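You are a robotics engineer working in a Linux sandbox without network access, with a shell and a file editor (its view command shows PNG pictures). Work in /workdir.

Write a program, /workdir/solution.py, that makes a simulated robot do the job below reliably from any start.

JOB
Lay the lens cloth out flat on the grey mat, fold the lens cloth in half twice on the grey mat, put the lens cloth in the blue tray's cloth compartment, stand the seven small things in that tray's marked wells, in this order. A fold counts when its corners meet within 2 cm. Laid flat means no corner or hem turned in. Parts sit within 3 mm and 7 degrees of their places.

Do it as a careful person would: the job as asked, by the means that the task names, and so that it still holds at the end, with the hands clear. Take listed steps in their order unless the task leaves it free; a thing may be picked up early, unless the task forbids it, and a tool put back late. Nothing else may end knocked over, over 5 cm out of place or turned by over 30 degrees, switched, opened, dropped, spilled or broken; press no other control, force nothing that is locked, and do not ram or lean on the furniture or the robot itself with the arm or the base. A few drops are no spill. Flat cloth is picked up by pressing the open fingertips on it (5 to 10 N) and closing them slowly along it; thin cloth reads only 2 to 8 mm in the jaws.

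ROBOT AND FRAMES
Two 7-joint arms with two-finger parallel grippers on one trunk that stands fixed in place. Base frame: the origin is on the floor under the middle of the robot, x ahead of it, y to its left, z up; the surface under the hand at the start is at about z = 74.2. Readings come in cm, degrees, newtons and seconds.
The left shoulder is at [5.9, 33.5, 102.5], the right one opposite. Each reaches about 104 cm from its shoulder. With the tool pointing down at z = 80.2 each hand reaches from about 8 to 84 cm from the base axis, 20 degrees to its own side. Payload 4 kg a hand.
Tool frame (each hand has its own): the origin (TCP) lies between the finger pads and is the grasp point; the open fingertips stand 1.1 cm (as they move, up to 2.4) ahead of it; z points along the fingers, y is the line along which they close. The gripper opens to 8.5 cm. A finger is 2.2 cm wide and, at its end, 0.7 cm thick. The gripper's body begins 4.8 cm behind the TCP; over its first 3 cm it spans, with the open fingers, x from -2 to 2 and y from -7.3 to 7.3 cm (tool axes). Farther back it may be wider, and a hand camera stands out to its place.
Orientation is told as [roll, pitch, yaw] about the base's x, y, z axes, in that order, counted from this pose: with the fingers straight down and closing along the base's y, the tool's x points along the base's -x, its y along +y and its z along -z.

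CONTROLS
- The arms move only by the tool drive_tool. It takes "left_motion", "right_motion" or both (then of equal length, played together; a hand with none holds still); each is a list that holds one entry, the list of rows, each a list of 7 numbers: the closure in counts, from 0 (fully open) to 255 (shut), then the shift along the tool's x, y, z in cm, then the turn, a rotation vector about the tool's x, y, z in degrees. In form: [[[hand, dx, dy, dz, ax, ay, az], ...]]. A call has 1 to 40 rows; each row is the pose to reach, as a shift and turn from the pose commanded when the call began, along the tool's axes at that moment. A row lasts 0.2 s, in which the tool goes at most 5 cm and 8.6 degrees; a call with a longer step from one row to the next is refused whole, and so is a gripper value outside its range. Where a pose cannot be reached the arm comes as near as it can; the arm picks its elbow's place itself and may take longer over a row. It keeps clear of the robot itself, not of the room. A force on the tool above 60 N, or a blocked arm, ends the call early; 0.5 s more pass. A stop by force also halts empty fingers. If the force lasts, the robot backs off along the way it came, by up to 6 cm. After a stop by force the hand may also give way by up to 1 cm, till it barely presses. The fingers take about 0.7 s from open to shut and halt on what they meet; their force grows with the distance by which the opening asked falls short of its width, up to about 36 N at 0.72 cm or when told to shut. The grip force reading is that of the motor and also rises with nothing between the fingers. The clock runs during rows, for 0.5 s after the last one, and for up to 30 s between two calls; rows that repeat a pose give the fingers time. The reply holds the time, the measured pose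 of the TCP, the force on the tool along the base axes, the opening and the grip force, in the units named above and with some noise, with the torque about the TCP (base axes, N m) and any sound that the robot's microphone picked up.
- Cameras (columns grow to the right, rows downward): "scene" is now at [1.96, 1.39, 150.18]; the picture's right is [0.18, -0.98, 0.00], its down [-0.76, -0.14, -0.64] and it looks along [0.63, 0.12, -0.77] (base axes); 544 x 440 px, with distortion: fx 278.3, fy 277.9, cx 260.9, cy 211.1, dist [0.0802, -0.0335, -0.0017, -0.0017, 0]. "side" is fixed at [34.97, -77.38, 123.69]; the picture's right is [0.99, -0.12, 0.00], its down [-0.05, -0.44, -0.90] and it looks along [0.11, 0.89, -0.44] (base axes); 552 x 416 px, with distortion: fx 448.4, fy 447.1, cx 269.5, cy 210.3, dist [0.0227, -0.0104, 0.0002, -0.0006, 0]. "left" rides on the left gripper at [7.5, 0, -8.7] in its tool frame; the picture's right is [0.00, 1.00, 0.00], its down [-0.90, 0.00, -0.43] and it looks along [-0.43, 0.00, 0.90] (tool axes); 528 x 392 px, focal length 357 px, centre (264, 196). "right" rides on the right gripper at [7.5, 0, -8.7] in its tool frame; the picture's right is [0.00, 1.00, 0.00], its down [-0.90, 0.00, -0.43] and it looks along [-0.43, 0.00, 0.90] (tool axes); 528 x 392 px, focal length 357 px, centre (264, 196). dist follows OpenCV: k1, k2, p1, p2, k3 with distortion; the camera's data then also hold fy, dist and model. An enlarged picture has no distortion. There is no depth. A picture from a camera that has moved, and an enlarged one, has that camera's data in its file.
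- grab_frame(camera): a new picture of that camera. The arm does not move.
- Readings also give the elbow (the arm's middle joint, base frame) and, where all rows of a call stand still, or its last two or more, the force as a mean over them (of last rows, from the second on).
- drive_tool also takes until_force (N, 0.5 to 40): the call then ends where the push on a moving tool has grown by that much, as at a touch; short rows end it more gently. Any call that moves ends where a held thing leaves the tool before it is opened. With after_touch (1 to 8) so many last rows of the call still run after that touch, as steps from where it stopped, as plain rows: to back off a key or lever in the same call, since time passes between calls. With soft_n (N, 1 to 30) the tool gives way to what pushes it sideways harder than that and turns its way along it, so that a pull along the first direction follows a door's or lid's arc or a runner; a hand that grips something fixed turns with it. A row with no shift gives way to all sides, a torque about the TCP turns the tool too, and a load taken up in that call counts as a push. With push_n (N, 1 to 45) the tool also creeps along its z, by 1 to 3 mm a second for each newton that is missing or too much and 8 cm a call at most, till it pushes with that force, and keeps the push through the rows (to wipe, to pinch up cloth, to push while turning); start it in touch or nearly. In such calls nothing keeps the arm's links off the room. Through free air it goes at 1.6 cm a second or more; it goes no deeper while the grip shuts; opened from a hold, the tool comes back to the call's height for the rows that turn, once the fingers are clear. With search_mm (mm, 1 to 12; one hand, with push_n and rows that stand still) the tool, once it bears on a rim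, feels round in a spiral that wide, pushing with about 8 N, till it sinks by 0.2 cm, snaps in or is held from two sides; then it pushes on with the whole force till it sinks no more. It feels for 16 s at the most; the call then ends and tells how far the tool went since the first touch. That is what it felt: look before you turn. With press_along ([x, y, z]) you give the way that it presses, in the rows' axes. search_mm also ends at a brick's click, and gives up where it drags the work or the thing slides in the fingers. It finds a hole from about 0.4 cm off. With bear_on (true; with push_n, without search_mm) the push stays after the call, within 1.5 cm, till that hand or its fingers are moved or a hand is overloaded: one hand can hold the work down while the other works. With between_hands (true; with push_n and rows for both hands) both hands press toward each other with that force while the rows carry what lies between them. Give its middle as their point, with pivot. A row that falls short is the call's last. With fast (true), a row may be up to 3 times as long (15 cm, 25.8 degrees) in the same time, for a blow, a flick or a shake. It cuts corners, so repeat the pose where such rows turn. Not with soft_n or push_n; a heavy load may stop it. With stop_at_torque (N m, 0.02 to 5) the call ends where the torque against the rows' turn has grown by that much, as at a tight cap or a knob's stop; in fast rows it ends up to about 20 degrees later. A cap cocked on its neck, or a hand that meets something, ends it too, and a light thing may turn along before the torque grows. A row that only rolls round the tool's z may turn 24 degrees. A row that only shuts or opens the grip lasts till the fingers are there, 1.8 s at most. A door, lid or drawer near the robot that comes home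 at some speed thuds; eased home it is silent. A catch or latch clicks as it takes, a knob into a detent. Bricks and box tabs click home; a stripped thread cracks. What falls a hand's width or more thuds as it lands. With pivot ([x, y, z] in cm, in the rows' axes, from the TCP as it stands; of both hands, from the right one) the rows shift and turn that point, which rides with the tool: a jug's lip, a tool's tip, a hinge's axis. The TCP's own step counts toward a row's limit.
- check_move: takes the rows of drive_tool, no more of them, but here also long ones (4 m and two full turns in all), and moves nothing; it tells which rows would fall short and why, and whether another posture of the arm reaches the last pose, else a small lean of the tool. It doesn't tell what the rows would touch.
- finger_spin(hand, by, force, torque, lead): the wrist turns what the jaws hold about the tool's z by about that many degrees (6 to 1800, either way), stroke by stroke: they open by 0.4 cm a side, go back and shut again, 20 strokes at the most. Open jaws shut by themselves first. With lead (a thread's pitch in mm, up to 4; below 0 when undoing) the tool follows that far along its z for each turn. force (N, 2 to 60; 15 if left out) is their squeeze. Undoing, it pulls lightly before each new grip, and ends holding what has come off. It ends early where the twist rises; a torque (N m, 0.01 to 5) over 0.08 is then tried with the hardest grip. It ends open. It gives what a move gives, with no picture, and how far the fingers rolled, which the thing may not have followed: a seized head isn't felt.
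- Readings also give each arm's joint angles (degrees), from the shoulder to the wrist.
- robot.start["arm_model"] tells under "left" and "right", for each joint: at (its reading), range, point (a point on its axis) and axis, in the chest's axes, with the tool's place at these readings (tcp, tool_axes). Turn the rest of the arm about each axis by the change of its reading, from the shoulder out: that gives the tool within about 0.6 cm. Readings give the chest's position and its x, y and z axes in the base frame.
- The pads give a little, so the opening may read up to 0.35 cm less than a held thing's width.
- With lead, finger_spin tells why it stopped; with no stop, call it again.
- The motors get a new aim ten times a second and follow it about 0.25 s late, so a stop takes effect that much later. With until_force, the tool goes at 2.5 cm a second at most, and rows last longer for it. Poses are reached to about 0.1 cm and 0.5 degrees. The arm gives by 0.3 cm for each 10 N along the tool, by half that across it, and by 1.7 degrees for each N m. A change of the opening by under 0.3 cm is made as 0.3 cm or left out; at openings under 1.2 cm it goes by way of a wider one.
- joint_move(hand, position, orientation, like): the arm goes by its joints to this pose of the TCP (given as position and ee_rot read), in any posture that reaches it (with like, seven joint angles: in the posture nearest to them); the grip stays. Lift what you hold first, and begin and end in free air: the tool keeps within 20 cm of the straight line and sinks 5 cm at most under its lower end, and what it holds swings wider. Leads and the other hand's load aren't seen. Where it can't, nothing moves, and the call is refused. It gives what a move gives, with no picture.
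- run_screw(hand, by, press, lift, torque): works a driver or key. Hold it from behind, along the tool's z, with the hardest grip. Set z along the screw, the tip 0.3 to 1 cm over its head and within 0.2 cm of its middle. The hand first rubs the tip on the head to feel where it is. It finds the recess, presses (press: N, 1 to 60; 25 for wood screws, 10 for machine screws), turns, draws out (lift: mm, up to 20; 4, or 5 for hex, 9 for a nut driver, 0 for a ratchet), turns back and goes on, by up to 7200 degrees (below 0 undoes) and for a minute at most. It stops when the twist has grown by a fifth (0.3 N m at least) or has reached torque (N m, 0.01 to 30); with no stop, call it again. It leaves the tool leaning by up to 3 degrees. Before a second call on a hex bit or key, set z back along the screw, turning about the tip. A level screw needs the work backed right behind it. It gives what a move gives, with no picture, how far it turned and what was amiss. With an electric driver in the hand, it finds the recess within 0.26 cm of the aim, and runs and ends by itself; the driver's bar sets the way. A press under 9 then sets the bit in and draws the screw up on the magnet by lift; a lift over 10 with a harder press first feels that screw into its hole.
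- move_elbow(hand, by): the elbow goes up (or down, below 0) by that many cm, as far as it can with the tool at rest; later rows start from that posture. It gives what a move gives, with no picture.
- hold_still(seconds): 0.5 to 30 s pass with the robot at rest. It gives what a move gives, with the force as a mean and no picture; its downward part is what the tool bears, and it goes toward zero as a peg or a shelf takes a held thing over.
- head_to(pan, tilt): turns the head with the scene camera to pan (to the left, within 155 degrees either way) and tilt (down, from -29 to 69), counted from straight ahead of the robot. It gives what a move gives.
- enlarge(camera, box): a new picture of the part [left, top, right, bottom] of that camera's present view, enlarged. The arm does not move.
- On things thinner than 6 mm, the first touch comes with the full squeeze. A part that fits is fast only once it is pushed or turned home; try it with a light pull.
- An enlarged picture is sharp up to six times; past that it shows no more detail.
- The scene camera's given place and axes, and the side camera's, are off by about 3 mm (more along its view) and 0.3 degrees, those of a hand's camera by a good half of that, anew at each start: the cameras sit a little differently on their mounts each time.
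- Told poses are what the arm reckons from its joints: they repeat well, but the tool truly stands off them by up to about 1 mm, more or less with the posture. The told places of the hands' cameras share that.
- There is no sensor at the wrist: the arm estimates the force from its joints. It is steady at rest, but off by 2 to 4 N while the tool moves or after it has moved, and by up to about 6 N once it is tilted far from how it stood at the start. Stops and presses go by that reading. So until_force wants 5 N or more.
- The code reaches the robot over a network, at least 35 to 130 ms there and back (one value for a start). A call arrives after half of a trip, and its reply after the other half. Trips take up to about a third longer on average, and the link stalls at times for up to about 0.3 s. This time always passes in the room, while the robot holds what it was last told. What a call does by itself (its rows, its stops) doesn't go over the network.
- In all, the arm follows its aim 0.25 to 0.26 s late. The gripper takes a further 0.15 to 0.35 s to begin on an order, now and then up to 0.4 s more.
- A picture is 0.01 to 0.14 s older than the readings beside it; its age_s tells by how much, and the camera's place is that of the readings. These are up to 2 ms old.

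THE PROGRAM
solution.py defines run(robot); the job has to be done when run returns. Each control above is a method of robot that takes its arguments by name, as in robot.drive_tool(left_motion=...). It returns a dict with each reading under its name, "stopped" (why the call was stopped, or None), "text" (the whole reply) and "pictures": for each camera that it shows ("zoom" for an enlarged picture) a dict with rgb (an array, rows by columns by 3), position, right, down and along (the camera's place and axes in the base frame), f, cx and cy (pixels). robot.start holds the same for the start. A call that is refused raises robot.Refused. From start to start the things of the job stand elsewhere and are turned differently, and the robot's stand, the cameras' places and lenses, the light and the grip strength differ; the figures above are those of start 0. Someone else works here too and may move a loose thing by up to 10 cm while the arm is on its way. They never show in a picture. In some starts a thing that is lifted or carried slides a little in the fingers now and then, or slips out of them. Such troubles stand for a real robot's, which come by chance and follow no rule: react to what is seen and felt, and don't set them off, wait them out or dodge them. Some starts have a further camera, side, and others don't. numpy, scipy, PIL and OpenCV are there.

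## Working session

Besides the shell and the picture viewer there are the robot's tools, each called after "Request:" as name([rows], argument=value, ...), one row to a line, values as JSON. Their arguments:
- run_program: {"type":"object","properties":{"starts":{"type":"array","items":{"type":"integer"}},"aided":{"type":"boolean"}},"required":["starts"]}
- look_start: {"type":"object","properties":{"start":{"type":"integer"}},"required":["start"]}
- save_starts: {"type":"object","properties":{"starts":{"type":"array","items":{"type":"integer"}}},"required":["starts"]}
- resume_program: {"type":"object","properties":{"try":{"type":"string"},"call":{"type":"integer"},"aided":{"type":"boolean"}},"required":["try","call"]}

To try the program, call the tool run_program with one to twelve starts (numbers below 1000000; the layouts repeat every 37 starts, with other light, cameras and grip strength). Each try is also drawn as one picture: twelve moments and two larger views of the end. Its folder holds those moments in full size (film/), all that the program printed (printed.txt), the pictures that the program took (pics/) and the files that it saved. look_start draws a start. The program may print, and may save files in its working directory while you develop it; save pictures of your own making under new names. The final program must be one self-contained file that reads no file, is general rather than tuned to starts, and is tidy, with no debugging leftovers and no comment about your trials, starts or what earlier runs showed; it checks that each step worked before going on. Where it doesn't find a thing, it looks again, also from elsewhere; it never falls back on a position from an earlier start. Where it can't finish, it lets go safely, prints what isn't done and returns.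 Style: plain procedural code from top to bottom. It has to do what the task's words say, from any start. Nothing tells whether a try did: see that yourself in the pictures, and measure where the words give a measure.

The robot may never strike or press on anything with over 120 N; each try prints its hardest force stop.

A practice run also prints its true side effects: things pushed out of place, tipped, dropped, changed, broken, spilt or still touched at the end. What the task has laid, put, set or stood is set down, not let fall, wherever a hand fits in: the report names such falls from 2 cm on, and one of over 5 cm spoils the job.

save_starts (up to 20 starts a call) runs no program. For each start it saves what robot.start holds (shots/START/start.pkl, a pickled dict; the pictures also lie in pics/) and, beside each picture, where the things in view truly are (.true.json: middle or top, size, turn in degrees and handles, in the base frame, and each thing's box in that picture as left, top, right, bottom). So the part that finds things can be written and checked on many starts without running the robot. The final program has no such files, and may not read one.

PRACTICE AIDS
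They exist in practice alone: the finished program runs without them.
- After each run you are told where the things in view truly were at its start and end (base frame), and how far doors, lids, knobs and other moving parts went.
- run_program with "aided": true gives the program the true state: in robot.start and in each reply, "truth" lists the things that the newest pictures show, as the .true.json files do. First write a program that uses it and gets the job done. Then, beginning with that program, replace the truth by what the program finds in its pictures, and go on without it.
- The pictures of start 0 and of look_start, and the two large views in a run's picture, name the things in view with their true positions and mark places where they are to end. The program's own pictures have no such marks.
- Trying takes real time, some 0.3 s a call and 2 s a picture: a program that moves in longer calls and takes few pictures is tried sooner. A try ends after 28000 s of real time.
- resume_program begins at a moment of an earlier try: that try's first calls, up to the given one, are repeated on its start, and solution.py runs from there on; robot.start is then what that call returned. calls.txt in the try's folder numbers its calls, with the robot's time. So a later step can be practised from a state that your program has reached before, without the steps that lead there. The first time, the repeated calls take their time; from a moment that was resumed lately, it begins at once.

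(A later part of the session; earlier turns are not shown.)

```bash
cd /workdir; cat dev/bench.py dev/see.py
```

```text
# ---------------------------------------------------------------- the bench

def on_bench(x, y):
    """Base place of a point given from the mat's middle: x away from the robot, y to its left."""
    return S["mat"] + x * toward(S["yaw"]) + y * toward(S["yaw"] + 90)


def from_bench(p):
    d = np.asarray(p)[..., :2] - S["mat"]
    return np.stack([d @ toward(S["yaw"]), d @ toward(S["yaw"] + 90)], -1)


def rough_mat(pic):
    """Middle and turn of the dark square within a light border, or None."""
    grid = level_grid((50, -15), 80, MAT_TOP, 0.5)
    rgb = sample(pic, pic["rgb"], grid).astype(np.float32)
    white = np.percentile(rgb.min(-1), 95)
    light = (rgb.min(-1) > 0.65 * white).astype(np.float32)
    grey = ((rgb.max(-1) < 0.6 * white) & (rgb.min(-1) > 0.6 * rgb.max(-1))).astype(np.float32)
    offsets = level_grid((0, 0), 31, 0, 0.5)[..., :2]
    best = (0.0, None, None)
    for yaw in range(-45, 45, 3):
        out = np.maximum(abs(offsets @ toward(yaw)), abs(offsets @ toward(yaw + 90))) - MAT_HALF
        inside, border = (out < -0.5).astype(np.float32), ((out > 0.5) & (out < 2.5)).astype(np.float32)
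        score = cv2.filter2D(grey, -1, inside / inside.sum()) * cv2.filter2D(light, -1, border / border.sum())
        if score.max() > best[0]:
            best = (score.max(), grid[np.unravel_index(score.argmax(), score.shape)][:2], yaw)
    return best[1:] if best[0] > 0.4 else None


def mat_edges(pic, middle, yaw, span):
    """Points on the mat's edges in a picture, with each one's side (0 to 3)."""
    light = pic["rgb"].astype(np.float32).min(-1)
    across = np.linspace(-span, span, 61)
    points, sides = [], []
    for side in range(4):
        out = toward(yaw + 90 * side)
        for along in np.arange(-18, 18.1, 0.5):
            line = middle + along * left_of(out) + (MAT_HALF + across[:, None]) * out
            profile = sample(pic, light, np.c_[line, np.full(61, MAT_TOP)][None], np.nan)[0]
            dark, bright = profile[:6].mean(), profile[-6:].mean()
            if bright > 1.8 * dark and np.ptp(profile) < 1.25 * (bright - dark):
                share = np.clip((profile - dark) / (bright - dark), 0, 1).mean()
                points.append(middle + along * left_of(out) + (MAT_HALF + span * (1 - 2 * share)) * out)
                sides.append(side)
    return np.reshape(points, (-1, 2)), np.array(sides)


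def edge_misses(points, sides, middle, yaw):
    turn = np.radians(yaw + 90 * sides)
    return ((points - middle) * np.c_[np.cos(turn), np.sin(turn)]).sum(1) - MAT_HALF


def fit_mat(pic, middle, yaw):
    for span in (2.0, 1.0):
        points, sides = mat_edges(pic, middle, yaw, span)
        if len(points) < 80:
            return None
        fit = optimize.least_squares(lambda v: edge_misses(points, sides, v[:2], v[2]), vec(middle, yaw),
                                     loss="soft_l1", f_scale=0.1).x
        middle, yaw = fit[:2], fit[2]
    return middle, yaw


def within_reach(hand, xy, nearest, farthest):
    d = xy - SHOULDER[hand][:2]
    return SHOULDER[hand][:2] + unit(d) * np.clip(norm(d), nearest, farthest)


def parking(hand):
    return vec(within_reach(hand, on_bench(0, 48 * SIDE[hand]), 36, 56), 108)


def park(*hands):
    """Takes hands up and out of the scene camera's view of the work."""
    routes = {}
    for h in hands or S["hands"]:
        p = parking(h)
        routes[h] = [dict(p=vec(pos(h)[:2], max(pos(h)[2], 96))),
                     dict(p=p, yaw=bearing(h, p) - 180 + 60 * SIDE[h], lean=(0, 0))]
    if move(routes):
        for h in 2 * list(routes):
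            go(h, dict(p=vec(within_reach(h, pos(h)[:2], 30, norm(pos(h) - SHOULDER[h]) - 12), pos(h)[2] + 4)))
            go(h, routes[h][1])


def turn_head(xy):
    d = vec(xy) - photo("scene")["position"][:2]
    note(S["robot"].head_to(pan=heading(d), tilt=min(math.degrees(math.atan2(76, norm(d))), 68)))
    S["scene"] = photo("scene")


def hand_view(hand, target, height, yaw):
    """A picture of the target from the hand's camera, that high above it."""
    p = vec(target[:2] + (7.5 - 0.27 * height) * toward(yaw), target[2] + height - 8.7)
    go(hand, dict(p=p, yaw=wrist_yaw(hand, p, yaw), lean=(0, 0), opening=FULL_OPENING), rest=2)
    return photo(hand)


def find_bench():
    """Finds the mat, clears the view and corrects all cameras on the mat's edges."""
    for aim in (None, (50, 0), (40, -40), (40, 40)):
        if aim:
            turn_head(aim)
        found = rough_mat(photo("scene"))
        if found:
            break
    else:
        return False
    S["mat"], turn = found
    S["yaw"] = heading(S["mat"]) + wrap(turn - heading(S["mat"]), 90)
    S["hands"] = [h for h in HANDS if norm(S["mat"] - SHOULDER[h][:2]) < 88]
    for h in S["hands"]:
        settle_posture(h, parking(h), bearing(h, parking(h)) - 180 + 60 * SIDE[h])
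    turn_head(on_bench(0, 8))
    found = rough_mat(S["scene"])
    found = found and fit_mat(S["scene"], *found)
    if not found:
        return False
    S["mat"], S["yaw"] = found[0], S["yaw"] + wrap(found[1] - S["yaw"], 90)
    views = [("scene", zoom("scene", S["scene"], level_grid(S["mat"], 23, MAT_TOP, 23)))]
    for h in S["hands"]:
        corner = min((on_bench(x, 15 * SIDE[h]) for x in (-15, 15)),
                     key=lambda c: abs(norm(c - SHOULDER[h][:2]) - 46))
        go(h, dict(p=vec(corner, 102)))
        for height, turn in zip((36, 30, 36, 30) if h == "left" else (36, 20, 20, 20, 20), (-90, 0, 90, 130, -130)):
            views.append((h, hand_view(h, vec(corner, MAT_TOP), height, bearing(h, corner) - 180 + turn)))
        park(h)
    calibrate(views)
    S["scene"] = photo("scene")
    return True


def calibrate(views):
    for camera, pic in views[::-1]:
        tones = sample(pic, pic["rgb"].astype(np.float32), level_grid(S["mat"], 17, MAT_TOP, 0.5), (np.nan,) * 3)
        S["white"][camera] = np.nanmedian(tones, axis=(0, 1)) * WHITE_OVER_MAT
    spread = np.tile([0.2, 0.2, 0.3, 0.2, 0.2, 0.2], 3)
    for span in (2.0, 0.8):
        seen = []
        for camera, pic in views:
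            fixed = remounted(pic, S["mount"][camera])
            points, sides = mat_edges(fixed, S["mat"], S["yaw"], span)
            if len(points):
                seen.append((CAMERAS.index(camera), pic, project(fixed, np.c_[points, [MAT_TOP] * len(points)]), sides))

        def misses(v):
            mounts = v[3:].reshape(3, 6)
            return vec(*[edge_misses(on_level(remounted(pic, mounts[k]), uv, MAT_TOP), sides, v[:2], v[2])
                         for k, pic, uv, sides in seen], 0.08 * v[3:] / spread)

        fit = optimize.least_squares(misses, vec(S["mat"], S["yaw"], *S["mount"].values()), loss="cauchy",
                                     f_scale=0.08 * span).x
        S.update(mat=fit[:2], yaw=fit[2], mount=dict(zip(CAMERAS, fit[3:].reshape(3, 6))))


# ---------------------------------------------------------------- the small things and the tray: seeing them

BLOCK_TOP = 77.4
TRAY_FLOOR = 74.4
WELL_FLOOR = 74.8
TRAY_HALF = np.array([15.4, 10.4])
COMPARTMENT = (-5.2, 0.0)
BLOCK_MIDDLE = (9.78, 0.0)
BLOCK_HALF = (5.15, 9.87)
BOX, BLOCK = "cover glass box", "block of wells"
# Per thing: its wells (x, y in the tray), the TCP's height over its foot when held, its width there,
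# and its parts from the top down, each a colour and rings of (height, radius).
THINGS = {
    BOX: dict(wells=((7.03, 6.78), (7.03, 0.95)), grip=5.7, across=1.8, parts=(("green", ((0, 1), (5, 1))),)),
    "air blower": dict(wells=((12.2, 6.5),), grip=5.8, across=4.5, parts=(
        ("black", ((6.7, 0.58), (10.4, 0.2))),
        ("orange", ((0, 1.9), (0.4, 2.25), (3.6, 2.25), (5, 2.0), (6.1, 1.3), (6.7, 0.6))))),
    "lens fluid bottle": dict(wells=((12.2, -0.41),), grip=5.9, across=3.3, parts=(
        ("red", ((6.8, 0.9), (8.1, 0.9), (9.2, 0.4))), ("white", ((0, 1.65), (5.6, 1.65), (6.6, 0.8))))),
    "swab tube": dict(wells=((12.2, -6.81),), grip=5.9, across=2.4, parts=(
        ("white", ((7.5, 1.28), (9, 1.28))), ("yellow", ((0, 1.2), (7.5, 1.2))))),
    "lens brush": dict(wells=((7.02, -7.9),), grip=6.2, across=1.3, parts=(
        ("brown", ((7, 0.5), (7.8, 0.68), (8.8, 0.35))), ("grey", ((0, 0.64), (7, 0.64))))),
    "pen torch": dict(wells=((7.02, -3.99),), grip=7.6, across=1.95, parts=(
        ("black", ((6.6, 0.97), (8.2, 0.97))), ("black", ((0, 0.8), (6.6, 0.8))))),
}
# Per colour: its tone, and how far its hue and its brightness may stray.
COLOURS = {"green": ((0.38, 0.7, 0.5), 0.17, 0.6), "orange": ((0.76, 0.33, 0.2), 0.17, 0.6),
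           "red": ((0.8, 0.26, 0.24), 0.17, 0.6), "yellow": ((0.76, 0.62, 0.23), 0.22, 0.6),
           "white": ((0.95, 0.95, 0.95), 0.13, 0.35), "grey": ((0.5, 0.51, 0.53), 0.11, 0.3),
           "brown": ((0.29, 0.26, 0.24), 0.11, 0.3), "black": ((0.17, 0.17, 0.17), 0.13, 0.5),
           "blue": ((0.25, 0.4, 0.75), 0.28, 0.8), "dark": ((0.33, 0.33, 0.33), 0.13, 0.5)}


def in_tray(x, y):
    return S["tray"][:2] + x * toward(S["tray"][2]) + y * toward(S["tray"][2] + 90)


def from_tray(p):
    d = np.asarray(p)[..., :2] - S["tray"][:2]
    return np.stack([d @ toward(S["tray"][2]), d @ toward(S["tray"][2] + 90)], -1)


def ground(p):
    return np.where(abs(from_bench(p)).max(-1) < MAT_HALF, MAT_TOP, TABLE_TOP)


def is_open_bench(p, margin):
    """Whether places lie behind the table's front edge and that far from the tray."""
    off_tray = (abs(from_tray(p)) > TRAY_HALF + margin).any(-1) if "tray" in S else True
    return off_tray & (from_bench(p)[..., 0] > -22)


def shade(tone):
    """Two measures of hue and one of brightness."""
    r, g, b = np.moveaxis(np.log(np.asarray(tone, np.float32) + 0.05), -1, 0)
    return np.stack([r - g, b - g, np.maximum(r, g)], -1)


def shaded(pic):
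    """The picture with "shade", evened out for the camera's exposure by the table and the mat."""
    grid = level_grid(on_bench(8, 8), 60, TABLE_TOP, 1.0)
    seen = sample(pic, pic["tone"][..., 1], grid, np.nan) * np.where(ground(grid) > TABLE_TOP, WHITE_OVER_MAT[1], 1)
    seen = seen[np.isfinite(seen) & is_open_bench(grid, 3)]
    return {**pic, "shade": shade(cv2.GaussianBlur(pic["tone"], (0, 0), 0.6) / (np.percentile(seen, 60) if len(seen) else 1))}


def shades_at(pic, points):
    return sample(pic, pic["shade"], points, (np.nan,) * 3)


def likeness(shades, colour):
    tone, hue, light = COLOURS[colour]
    return np.nan_to_num(np.exp(-0.5 * (((shades - shade(tone)) / np.float32([hue, hue, light])) ** 2).sum(-1)))


def edge_strength(pic, points, outs, gap):
    step = np.linalg.norm(shades_at(pic, points - gap * outs) - shades_at(pic, points + gap * outs), axis=-1)
    return np.nan_to_num(step / (step + 0.25))


def turned(yaw):
    return Rot.from_euler("z", yaw, degrees=True).as_matrix()


def footprint(kind):
    if kind == BOX:
        return np.array([(2.2, 0.9), (-2.2, 0.9), (-2.2, -0.9), (2.2, -0.9)])
    return np.array([toward(a) for a in range(0, 360, 15)])


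def part_corners(kind, rings):
    return np.array([(r * x, r * y, z) for z, r in rings for x, y in footprint(kind)])


def all_corners(kind):
    return np.vstack([part_corners(kind, rings) for _, rings in THINGS[kind]["parts"]])


def resting(kind, xy, R):
    """A thing turned by R that rests on the bench with its middle over xy."""
    if kind == BLOCK:
        return dict(kind=kind, xy=vec(xy), R=R, foot=vec(xy, BLOCK_TOP), stands=True)
    corners = all_corners(kind)
    foot = vec(xy - R[:2, 2] * corners[:, 2].max() / 2, ground(xy) - (corners @ R[2]).min())
    return dict(kind=kind, xy=vec(xy), R=R, foot=foot, stands=R[2, 2] > 0.9)


def along_loop(corners, view):
    """Evenly spaced points round a convex loop, and the ways out of it there as seen along view."""
    loop = np.r_[corners, corners[:1]]
    steps = np.cross(np.diff(loop, axis=0), unit(view))
    lengths = np.linalg.norm(steps, axis=1) + 1e-9
    at = np.interp(np.arange(0.2, lengths.sum(), 0.4), vec(0, np.cumsum(lengths)), range(len(loop)))
    k = at.astype(int)
    points, outs = loop[k] + (at - k)[:, None] * (loop[k + 1] - loop[k]), steps[k] / lengths[k, None]
    return points, outs * np.sign(((points - corners.mean(0)) * outs).sum(1, keepdims=True))


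def block_outline(block):
    """The edges of the block's top: its border and the rims of its wells."""
    def loop(corners):
        return along_loop(block["foot"] + np.c_[corners, np.zeros(len(corners))] @ block["R"].T, UP)

    rims = []
    for kind, thing in THINGS.items():
        shape = np.sign(footprint(BOX)) * (0.95, 2.25) if kind == BOX else footprint(kind) * (thing["parts"][-1][1][1][1] + 0.07)
        rims += [loop(shape + well - BLOCK_MIDDLE) for well in thing["wells"]]
    points, outs = np.concatenate(rims, axis=1)
    border, beyond = loop(np.sign(footprint(BOX)) * BLOCK_HALF)
    return [("dark", points, -outs), ("dark", border, beyond), ("blue", border, -beyond)]


def outline_of(thing, pic):
    """Per part: its colour, points along its outline as the camera sees it, and the ways out of it there."""
    if thing["kind"] == BLOCK:
        return block_outline(thing)
    nearer, parts = [], []
    for colour, rings in THINGS[thing["kind"]]["parts"]:
        corners = thing["foot"] + part_corners(thing["kind"], rings) @ thing["R"].T
        uv = project(pic, corners).astype(np.float32)
        hull = cv2.convexHull(uv, returnPoints=False)[:, 0]
        points, outs = along_loop(corners[hull], corners.mean(0) - pic["position"])
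        shown = [all(cv2.pointPolygonTest(h, q.tolist(), False) < 0 for h in nearer) for q in project(pic, points)]
        nearer.append(uv[hull])
        if any(shown):
            parts.append((colour, points[shown], outs[shown]))
    return parts


def match(thing, pic, shifts, gap):
    """How well the picture shows the thing when moved by each shift: from 0 to 1."""
    scores = []
    for colour, points, outs in outline_of(thing, pic):
        points = points + shifts[:, None]
        like = likeness(shades_at(pic, points - max(gap, 0.25) * outs), colour)
        scores.append(((like + like.mean(1, keepdims=True)) / 2 * edge_strength(pic, points, outs, gap)).mean(1))
    return np.prod(np.array(scores) + 0.02, axis=0) ** (1 / len(scores))


def best_place(kind, views, xy, turns, half, cell):
    """The resting place near xy, with one of the turns, that fits the views best."""
    shifts, found = level_grid((0, 0), half, 0, cell).reshape(-1, 3), []
    for R in turns:
        scores = np.mean([match(resting(kind, xy, R), pic, shifts, max(0.8 * cell, 0.1)) for pic in views], axis=0)
        near = np.linalg.norm(shifts - shifts[scores.argmax()], axis=1) < 3 * cell
        weights = np.maximum(scores - 0.95 * scores.max(), 0) * near
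        found.append((scores.max(), xy + weights @ shifts[:, :2] / weights.sum(), R))
    score, xy, R = max(found, key=lambda f: f[0])
    return dict(resting(kind, xy, R), score=score)


def refined(thing, views):
    """The thing with its place and turn fitted closely."""
    kind, fitted = thing["kind"], thing
    for half, cell, spin in ((0.6, 0.15, 2.0), (0.25, 0.05, 0.5)):
        spins = [0] if thing["stands"] and kind not in (BOX, BLOCK) else spin * np.arange(-4, 5) / (1 + 3 * (kind == BLOCK))
        fitted = best_place(kind, views, fitted["xy"], [turned(a) @ fitted["R"] for a in spins], half, cell)
    return dict(fitted, score=thing["score"], fit=fitted["score"])


def stances(kind, standing):
    """The turns in which a thing may stand, or lie."""
    tips = ["z"] * standing or ["x", "y"][:1 + (kind == BOX)]
    yaws = range(0, 180, 12) if kind == BOX else [0] if standing else range(0, 360, 10)
    return [turned(yaw) @ Rot.from_euler(tip, 90, degrees=True).as_matrix() for tip in tips for yaw in yaws]


def likely_spots(kind, pic, middle, half):
    """Places on the bench over which the picture shows the thing's main colour against the bench's own."""
    colour = next(c for c, _ in THINGS[kind]["parts"][::-1] if c != "white")
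    grid = level_grid(middle, half, 0, 0.4)
    grid[..., 2] = ground(grid) + 1.5
    shades = shades_at(pic, grid)
    light = np.nan_to_num(shades[..., 2])
    odd = abs(light - ndimage.median_filter(light, 11)) / 0.25 + np.nan_to_num(np.ptp(shades[..., :2], axis=-1))
    weight = cv2.GaussianBlur(likeness(shades, colour) * np.minimum(odd, 1) * is_open_bench(grid, 0), (0, 0), 1.5)
    spots = []
    while len(spots) < 8 and weight.max() > 0.1:
        spots.append(grid[np.unravel_index(weight.argmax(), weight.shape)][:2])
        weight[np.linalg.norm(grid[..., :2] - spots[-1], axis=-1) < 3.5] = 0
    return spots


def scene_view(xy, half):
    turn_head(xy)
    return shaded(zoom("scene", S["scene"], [level_grid(xy, half, z, 2 * half) for z in (TABLE_TOP, 80)]))


def sightings(kind, pic, middle, half):
    """Poses in which the scene camera's picture may show the thing."""
    found, eye = [], pic["position"]
    for spot in likely_spots(kind, pic, middle, half):
        rise = 6.0 if kind == "lens fluid bottle" else 1.5
        under = spot + (eye[:2] - spot) * rise / (eye[2] - TABLE_TOP)
        found.append(best_place(kind, [pic], under, stances(kind, True), 3.6, 0.3))
    if sum(t["score"] > 0.28 for t in distinct(found)) < len(THINGS[kind]["wells"]):
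        for spot in likely_spots(kind, pic, middle, half):
            found.append(best_place(kind, [pic], spot, stances(kind, False), 4.4, 0.4))
    return found


def distinct(things):
    """The sightings from the best down, without those that lie on a better one."""
    kept = []
    for thing in sorted(things, key=lambda t: -t["score"]):
        if all(norm(thing["xy"] - other["xy"]) > 2.5 for other in kept):
            kept.append(thing)
    return kept


def survey(kinds, thorough=False):
    """Looks over the bench from the head for these loose things and notes the best sighting of each."""
    park()
    seen = []
    for k, area in enumerate(((-3, 38), (0, 0), (28, 38), (28, 0), (28, -38), (0, -45))):
        pic = scene_view(on_bench(*area), 23)
        seen += [t for kind in set(kinds) for t in sightings(kind, pic, on_bench(*area), 23) if t["score"] > 0.16]
        S["loose"] = [t for kind in set(kinds) for t in distinct(t for t in seen if t["kind"] == kind)[:kinds.count(kind)]]
        if not thorough and sum(t["score"] > 0.255 for t in S["loose"]) == len(kinds):
            break
    return distinct(t for t in seen if t["kind"] == kinds[0])


def fit_tray(views, half):
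    """Fits the tray's pose, from near the one that is noted, to the edges of its block; tells whether it fits."""
    turns = [turned(S["tray"][2] + a) for a in np.arange(-3 * half, 3.1 * half, 1.0)]
    block = refined(best_place(BLOCK, views, in_tray(*BLOCK_MIDDLE), turns, half, 0.25), views)
    if block["score"] > 0.2:
        S["tray"] = vec(block["xy"] - BLOCK_MIDDLE[0] * block["R"][:2, 0], heading(block["R"][:, 0]))
    return block["score"] > 0.2


def find_tray():
    """Finds the blue tray from the head; its block of wells is at the end that shows least blue."""
    park()
    for area in ((-1, -32), (15, -32), (-1, -45), (0, 0)):
        pic, grid = scene_view(on_bench(*area), 26), level_grid(on_bench(*area), 30, BLOCK_TOP - 1, 0.25)
        blue = (likeness(shades_at(pic, grid), "blue") > 0.3) & (abs(from_bench(grid)[..., 0] - 3) < 25.5)
        points = grid[largest(ndimage.binary_dilation(blue, iterations=2)) & blue][:, :2]
        if len(points) > 500:
            middle, size, turn = cv2.minAreaRect(points.astype(np.float32))
            way = toward(turn + 90 * (size[1] > size[0]))
            S["tray"] = vec(middle, heading(way * np.sign((middle - points.mean(0)) @ way)))
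            if fit_tray([pic], 2.0):
                return True
    return False


def balls_of(thing):
    """Balls (x, y, z, radius) that fill a thing."""
    rings = np.array(sorted(ring for _, rings in THINGS[thing["kind"]]["parts"] for ring in rings))
    heights = np.linspace(0.8, rings[-1, 0] - 0.4, 10)
    local = np.array([(x, 0, z) for x in ((-1.3, 0, 1.3) if thing["kind"] == BOX else (0,)) for z in heights])
    return np.c_[thing["foot"] + local @ thing["R"].T, np.interp(local[:, 2], *rings.T)]


def obstacles(save=None):
    """Balls for the tray's near wall and for all small things, save one that is about to be taken."""
    things = [t for t in S["loose"] + S["stowed"] if save is None or norm(t["xy"] - save["xy"]) > 2]
    wall = [vec(in_tray(x, 10.2), 76.6, 0.8) for x in np.arange(-15, 15.1)]
    return np.vstack([wall] + [balls_of(t) for t in things])
```

```bash
cd /workdir; cat dev/things.py dev/dthings.py dev/s6.py dev/dbg.py
```

```text
# ---------------------------------------------------------------- the small things: handling them

CLEAR_HEIGHT = 85.5


def plan_grip(hand, p, yaws, pitches, opening, thing):
    """The yaw and the pitch (a lean along the pads) for the TCP at p that are in reach and keep clearest."""
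    balls, plans = obstacles(thing), []
    for yaw, pitch in itertools.product((wrist_yaw(hand, p, y) for y in yaws), pitches):
        lean, turn = pitch * toward(yaw), abs(swing(hand, p, yaw))
        cost = abs(pitch) + 30 * abs(overreach(hand, p, lean)) + max(turn - 60, 0) / 10 + 5 * max(turn - WRIST_SWING, 0)
        cost += 60 * max(1.2 - gripper_gap(p, tool_axes(yaw, lean), opening, balls), 0)
        plans.append(dict(p=p, yaw=yaw, pitch=pitch, lean=lean, opening=opening, cost=cost))
    return min(plans, key=lambda plan: plan["cost"])


def span_of(thing, way):
    """The thing's width along a level way."""
    if thing["kind"] != BOX and thing["stands"]:
        return THINGS[thing["kind"]]["across"]
    return np.ptp(all_corners(thing["kind"]) @ (thing["R"].T @ vec(way, 0)))


def plan_take(hand, thing):
    """How to take a thing from above; the hand at the tray takes a box by its faces."""
    R, pitches = thing["R"], (0, 5, -5, 10, -10, 16, -16)
    if not thing["stands"]:
        p = vec(thing["xy"] - R[:2, 2], ground(thing["xy"]) + 2.75)
        turns = [heading(R[:, 2])]
    else:
        p = thing["foot"] + THINGS[thing["kind"]]["grip"] * UP
        turns = heading(R[:, 0]) + vec((0, 90)[:1 + (hand == "left")] if thing["kind"] == BOX else range(0, 180, 15))
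    plans = [plan_grip(hand, p, (yaw, yaw + 180), pitches, span_of(thing, toward(yaw + 90)) + 1.6, thing) for yaw in turns]
    return min(plans, key=lambda plan: plan["cost"] + plan["opening"])


def rise(hand, z):
    go(hand, dict(p=vec(pos(hand)[:2], max(pos(hand)[2], z)), step=2.5))


def look_closely(hand, rough):
    """Looks at a thing from three sides with the hand's camera; gives its exact pose, or None if it is not there."""
    kind, views, middle = rough["kind"], [], plan_take(hand, rough)["yaw"]
    rise(hand, 89)
    for turn in (90, -90, 0):
        yaw = easy_yaw(hand, rough["xy"], middle + turn)
        p = vec(rough["xy"] - (4.3 if rough["stands"] else 0) * toward(yaw), 89)
        go(hand, dict(p=p, yaw=easy_yaw(hand, p, yaw), lean=(0, 0), opening=FULL_OPENING), rest=2)
        views.append(shaded(photo(hand)))
    standing, lying = (refined(best_place(kind, views, rough["xy"], stances(kind, up), 4.2, 0.35), views) for up in (True, False))
    thing = lying if lying["fit"] > 1.1 * standing["fit"] else standing
    still_there = match(thing, views[-1], np.zeros((1, 3)), 0.25)[0] > 0.4 * thing["score"]
    return thing if thing["score"] > 0.17 and still_there else None


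def take(hand, thing, plan):
    """Lowers the open fingers round a thing and shuts them; tells whether they hold it."""
    go(hand, dict(p=vec(plan["p"][:2], pos(hand)[2]), yaw=plan["yaw"], lean=plan["lean"], opening=plan["opening"]), rest=1)
    blocked = go(hand, dict(p=plan["p"], lean=plan["lean"], step=0.5), until_force=8)
    if not blocked or pos(hand)[2] < plan["p"][2] + 0.5:
        go(hand, dict(opening=0), rest=3)
        if abs(width(hand) - span_of(thing, toward(plan["yaw"] + 90)) + 0.15) < 0.5:
            S["loose"] = [t for t in S["loose"] if norm(t["xy"] - thing["xy"]) > 2]
            return True
    release(hand)
    return False


def release(hand):
    """Opens the fingers a little and draws them up and away."""
    go(hand, dict(opening=max(width(hand) + 1.0, S["opening"][hand])), rest=3)
    go(hand, dict(p=pos(hand) + 4 * UP, step=1), dict(p=vec(pos(hand)[:2], max(pos(hand)[2] + 4, 89))))


def carry(hand, p, yaw, lean, height):
    """Takes what the hand holds at that height over the other things to above p; tells whether it is still held."""
    rise(hand, CLEAR_HEIGHT + height)
    go(hand, dict(p=vec(p[:2], CLEAR_HEIGHT + height), yaw=yaw, lean=lean), step=3.5, rest=1)
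    return bool(holding([hand]))


def lower(hand, p, lean, free):
    """Goes down to p, feeling for a touch from free cm above it on."""
    go(hand, dict(p=p + free * UP, lean=lean, step=2), rest=1)
    go(hand, dict(p=p - 0.3 * UP, lean=lean, step=0.3), until_force=6)


def free_spot():
    """A clear place on the mat that both hands reach with ease."""
    def cost(xy):
        crowd = max(14 - np.linalg.norm(obstacles()[:, :2] - xy, axis=1).min(), 0)
        return sum(abs(norm(xy - SHOULDER[h][:2]) - 50) for h in S["hands"]) + 10 * crowd

    return min((on_bench(x, y) for x in range(-9, 13, 3) for y in range(-9, 13, 3)), key=cost)


def set_down(hand, thing, plan, yaws):
    """Sets the held thing down on the mat as it was taken, at one of the yaws; gives its new pose, or None."""
    spot, height = free_spot(), plan["p"][2] - ground(thing["xy"])
    goal = plan_grip(hand, vec(spot, MAT_TOP + height), yaws, [plan["pitch"]], plan["opening"], None)
    if not carry(hand, goal["p"], goal["yaw"], goal["lean"], height):
        return None
    lower(hand, goal["p"], goal["lean"], 1.5)
    held = holding([hand])
    release(hand)
    spin = turned(goal["yaw"] - plan["yaw"])
    moved = dict(resting(thing["kind"], spot + spin[:2, :2] @ (thing["xy"] - plan["p"][:2]), spin @ thing["R"]), score=1)
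    S["loose"].append(moved)
    return moved if held else None


def is_seated(hand, height):
    return bool(holding([hand])) and pos(hand)[2] - height < TRAY_FLOOR + 1.2


def put_in_well(hand, thing, plan, well):
    """Carries the held thing to the tray, looks at the wells and lowers it into its own; tells whether it is in."""
    kind, height = thing["kind"], THINGS[thing["kind"]]["grip"]
    for look in range(2):
        p = vec(in_tray(6.3, 0), CLEAR_HEIGHT + height)
        if not carry(hand, p, wrist_yaw(hand, p, S["tray"][2] + 180), (0, 0), height):
            return False
        if fit_tray([shaded(photo(hand))], 1.0):
            break
        if look or not find_tray():
            return False
    yaws = S["tray"][2] + vec((90, -90) if kind == BOX else range(0, 360, 15))
    goal = plan_grip(hand, vec(in_tray(*well), TRAY_FLOOR + height), yaws, [plan["pitch"]], width(hand) + 1.0, None)
    if not carry(hand, goal["p"], goal["yaw"], goal["lean"], height):
        return False
    lower(hand, goal["p"], goal["lean"], BLOCK_TOP - TRAY_FLOOR + 1.5)
    if holding([hand]) and not is_seated(hand, height):
        play({hand: [(pos(hand), axes(hand), 0)] * 10}, push_n=8, search_mm=4)
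        go(hand, dict(p=vec(pos(hand)[:2], goal["p"][2] - 0.3), step=0.3), until_force=6)
    if not is_seated(hand, height):
        return False
    release(hand)
    S["stowed"].append(dict(kind=kind, xy=goal["p"][:2], foot=goal["p"] - height * UP, R=turned(S["tray"][2] + 90)))
    return True


def hand_for(thing):
    """The hand at the tray if it reaches the thing well, else the other one."""
    near = norm(thing["xy"] - SHOULDER["right"][:2]) < 66
    return "right" if near or "left" not in S["hands"] else "left"


def stow(kinds, well):
    """Stands a loose thing of the first kind in the well; kinds are all that are still loose."""
    thing, misses = None, 0
    for _ in range(9):
        if thing is None:
            seen = survey(kinds, misses > 1)
            if not seen:
                continue
            thing = seen[misses // 2 % len(seen)]
        hand = hand_for(thing)
        if OTHER[hand] in S["hands"]:
            park(OTHER[hand])
        thing = look_closely(hand, thing)
        plan = thing and plan_take(hand, thing)
        if not thing or not take(hand, thing, plan):
            thing, misses = None, misses + 1
        elif not thing["stands"]:
            thing = stand_up(hand, thing, plan)
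        elif hand == "right" and put_in_well(hand, thing, plan, well):
            return True
        else:
            thing = set_down(hand, thing, plan, range(0, 360, 30)) if holding([hand]) else None
    return False


def stow_things():
    """Stands all the small things in their wells; gives the names of those that are not in."""
    jobs = [(kind, well) for kind, thing in THINGS.items() for well in thing["wells"]]
    missing = []
    for k, (kind, well) in enumerate(jobs):
        if not stow([kind for kind, _ in jobs[k:]] + missing, well):
            missing.append(kind)
    return missing


def stand_up(hand, thing, plan):
    """Lays a held, lying thing across the mat, takes it again with a leaning hand and swings it upright."""
    thing = set_down(hand, thing, plan, [bearing(hand, free_spot()) + quarter for quarter in (90, -90)])
    if thing is None:
        return None
    way, height = thing["R"][:2, 2], THINGS[thing["kind"]]["grip"] - 2.2
    p = corner_pose(thing["foot"][:2] + (height - 0.5) * way, -45 * way, 0) + 0.1 * UP
    opening = span_of(thing, left_of(way)) + 1.6
    if not take(hand, thing, plan_grip(hand, p, [heading(way)], [-45], opening, thing)):
        return None
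    ahead, over = (p - thing["foot"])[:2] @ way, p[2] - thing["foot"][2]
    go(hand, dict(p=p + 8 * UP, step=2))
    p = vec(thing["xy"] - over * way, MAT_TOP + ahead)
    go(hand, dict(p=p + 3 * UP, lean=45 * way), turn=5)
    lower(hand, p, 45 * way, 1.5)
    go(hand, dict(opening=opening + 0.5), rest=3)
    go(hand, dict(p=pos(hand) - 6 * axes(hand)[:, 2], step=1), dict(p=pos(hand) - 6 * axes(hand)[:, 2] + 8 * UP))
    tip = Rot.from_rotvec(-90 * vec(left_of(way), 0), degrees=True).as_matrix()
    return dict(resting(thing["kind"], thing["xy"], tip @ thing["R"]), score=1)
def tof(kind,xy):
    ts=truth(kind)
    return min(ts,key=lambda t:norm(vec(t["centre"][:2])-xy)) if ts else None
def tell(th):
    if th is None: return "None"
    t=tof(th["kind"],th["xy"]); s="%s %s %s sc %.2f fit %.2f"%(th["kind"][:9],"up" if th["stands"] else "LYING",from_bench(th["xy"]).round(1),th["score"],th.get("fit",0))
    if t: s+=" err %s tilt %s"%((th["xy"]-t["centre"][:2]).round(2),t["tilt"])+(" dyaw %.1f"%wrap(heading(th["R"][:,0])-t["yaw"],180) if th["kind"]==BOX else "")
    return s
_shaded=shaded
def shaded(pic):
    p=_shaded(pic); S["views"]=S.get("views",[])[-3:]+[p]; return p
def keep(tag,n,extra=None):
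    S["nk"]=S.get("nk",0)+1; vs=S["views"][-n:]
    dump("%s%02d"%(tag,S["nk"]),([{k:v for k,v in p.items() if k not in("tone","shade")} for p in vs],[np.median((p["rgb"]/np.maximum(p["tone"],1e-6))[::9,::9].reshape(-1,3),0) for p in vs],S["mat"],S["yaw"],S.get("tray"),list(S["truth"].values()) if "truth" in S else [],extra))
    return "%s%02d"%(tag,S["nk"])
_lc=look_closely
def look_closely(hand,rough):
    r=_lc(hand,rough); mark("look",hand,tell(r),keep("K",3,(rough,r))); late(); return r
wrapf("survey",lambda r,k,*a:mark("survey",len(S["loose"]),"of",len(k),[tell(t) for t in r[:2]],keep("V",2,k)))
wrapf("take",lambda r,h,t,p:print("   take",r,"w",width(h),"swing",round(swing(h,p["p"],p["yaw"])),"pitch",p["pitch"],"cost",round(p["cost"])))
def _ft(r,views,half):
    t=truth("lens care tray"); print("   tray",r,(S["tray"]-vec(t[0]["centre"][:2],t[0]["yaw"]+90)) if t else S["tray"],best_place(BLOCK,views,in_tray(*BLOCK_MIDDLE),[turned(S["tray"][2])],0.25,0.25)["score"].round(2),keep("T",1))
    if half<1.5 and t:
        h="right"; c=[u for u in S["truth"].values() if "foot_top_z" in u and u["centre"][2]>84]
        for u in c: print("   inhand",u["name"][:9],((vec(u["centre"])-pos(h))@axes(h)).round(2),"tilt",u["tilt"],"w",width(h))
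wrapf("fit_tray",_ft)
wrapf("lower",lambda r,h,p,l,f:print("   lower dz",pos(h)[2]-p[2],"F",S["now"][h+"_ft_force"],"w",width(h)))
wrapf("put_in_well",lambda r,h,t,*a:mark("PUT",t["kind"],r))
wrapf("set_down",lambda r,h,*a:mark("set",h,r is not None))
wrapf("stand_up",lambda r,h,*a:mark("stand_up",h,r is not None))
CAP=1300
def run(robot):
    begin(robot); find_bench(); mark("bench",S["mat"],S["yaw"],S["hands"])
    try:
        find_tray()
        mark("missing",stow_things())
    except Late: mark("late")
    park()


import pickle, time, builtins
LOG=open("log.txt","w")
def print(*a):
    builtins.print(*[np.round(x,2) if isinstance(x,(np.ndarray,float)) else x for x in a], file=LOG, flush=True)
def dump(name, obj):
    pickle.dump(obj, open(name + ".pkl", "wb"))
def truth(name):
    return [t for t in S.get("truth",{}).values() if t["name"] == name]
def st(tag, h="left"):
    n=S["now"]; y,l=attitude(h)
    print(tag, h[0], n["t"], n[h+"_position"], round(y), l.round(), "F", n[h+"_ft_force"], "w", n[h+"_grip_width"], n[h+"_grasp_force"], (n["stopped"] or "")[:90])
class Spy:
    def __init__(s, r): s.r=r; s.start=r.start; s.Refused=r.Refused; s.n=0; S["t0"]=time.time()
    def __getattr__(s, name):
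        def call(**k):
            s.n+=1
            r=getattr(s.r,name)(**k)
            ts=r.get("truth") or []
            if ts and name in ("grab_frame","enlarge"):
                old={k:t for k,t in S.get("truth",{}).items() if t["name"] not in {u["name"] for u in ts}}
                S["truth"]={**old,**{(t["name"],i):t for i,t in enumerate(ts)}}
            extra=[x[:200] for x in r["text"].split("\n") if x and not x.startswith(("t:","left","right","chest","head","stopped"))]
            extra=[x for x in extra if not x.startswith("stops so far")]
            if name not in ("grab_frame","enlarge") and (extra or r.get("stopped")) and "as much as was asked" not in (r.get("stopped") or ""): print("    #%d"%s.n, name, (r.get("stopped") or "")[:110], *extra)
            return r
        return call
_begin=begin
def begin(robot): _begin(Spy(robot))
def mark(*a): print("#%d t=%.0f rt=%.0f"%(S["robot"].n,S["now"]["t"],time.time()-S["t0"]),*a)
def corners():
    return np.array(truth("lens cloth")[0]["own_corners"])[:,:2]
def wait(s):
    return note(S["robot"].hold_still(seconds=s))
class Late(Exception): pass
CAP=1100
def late():
    if time.time()-S["t0"]>CAP: raise Late()
def wrapf(name, after):
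    f=globals()[name]
    def g(*a,**k):
        r=f(*a,**k); after(r,*a,**k); return r
    globals()[name]=g
```

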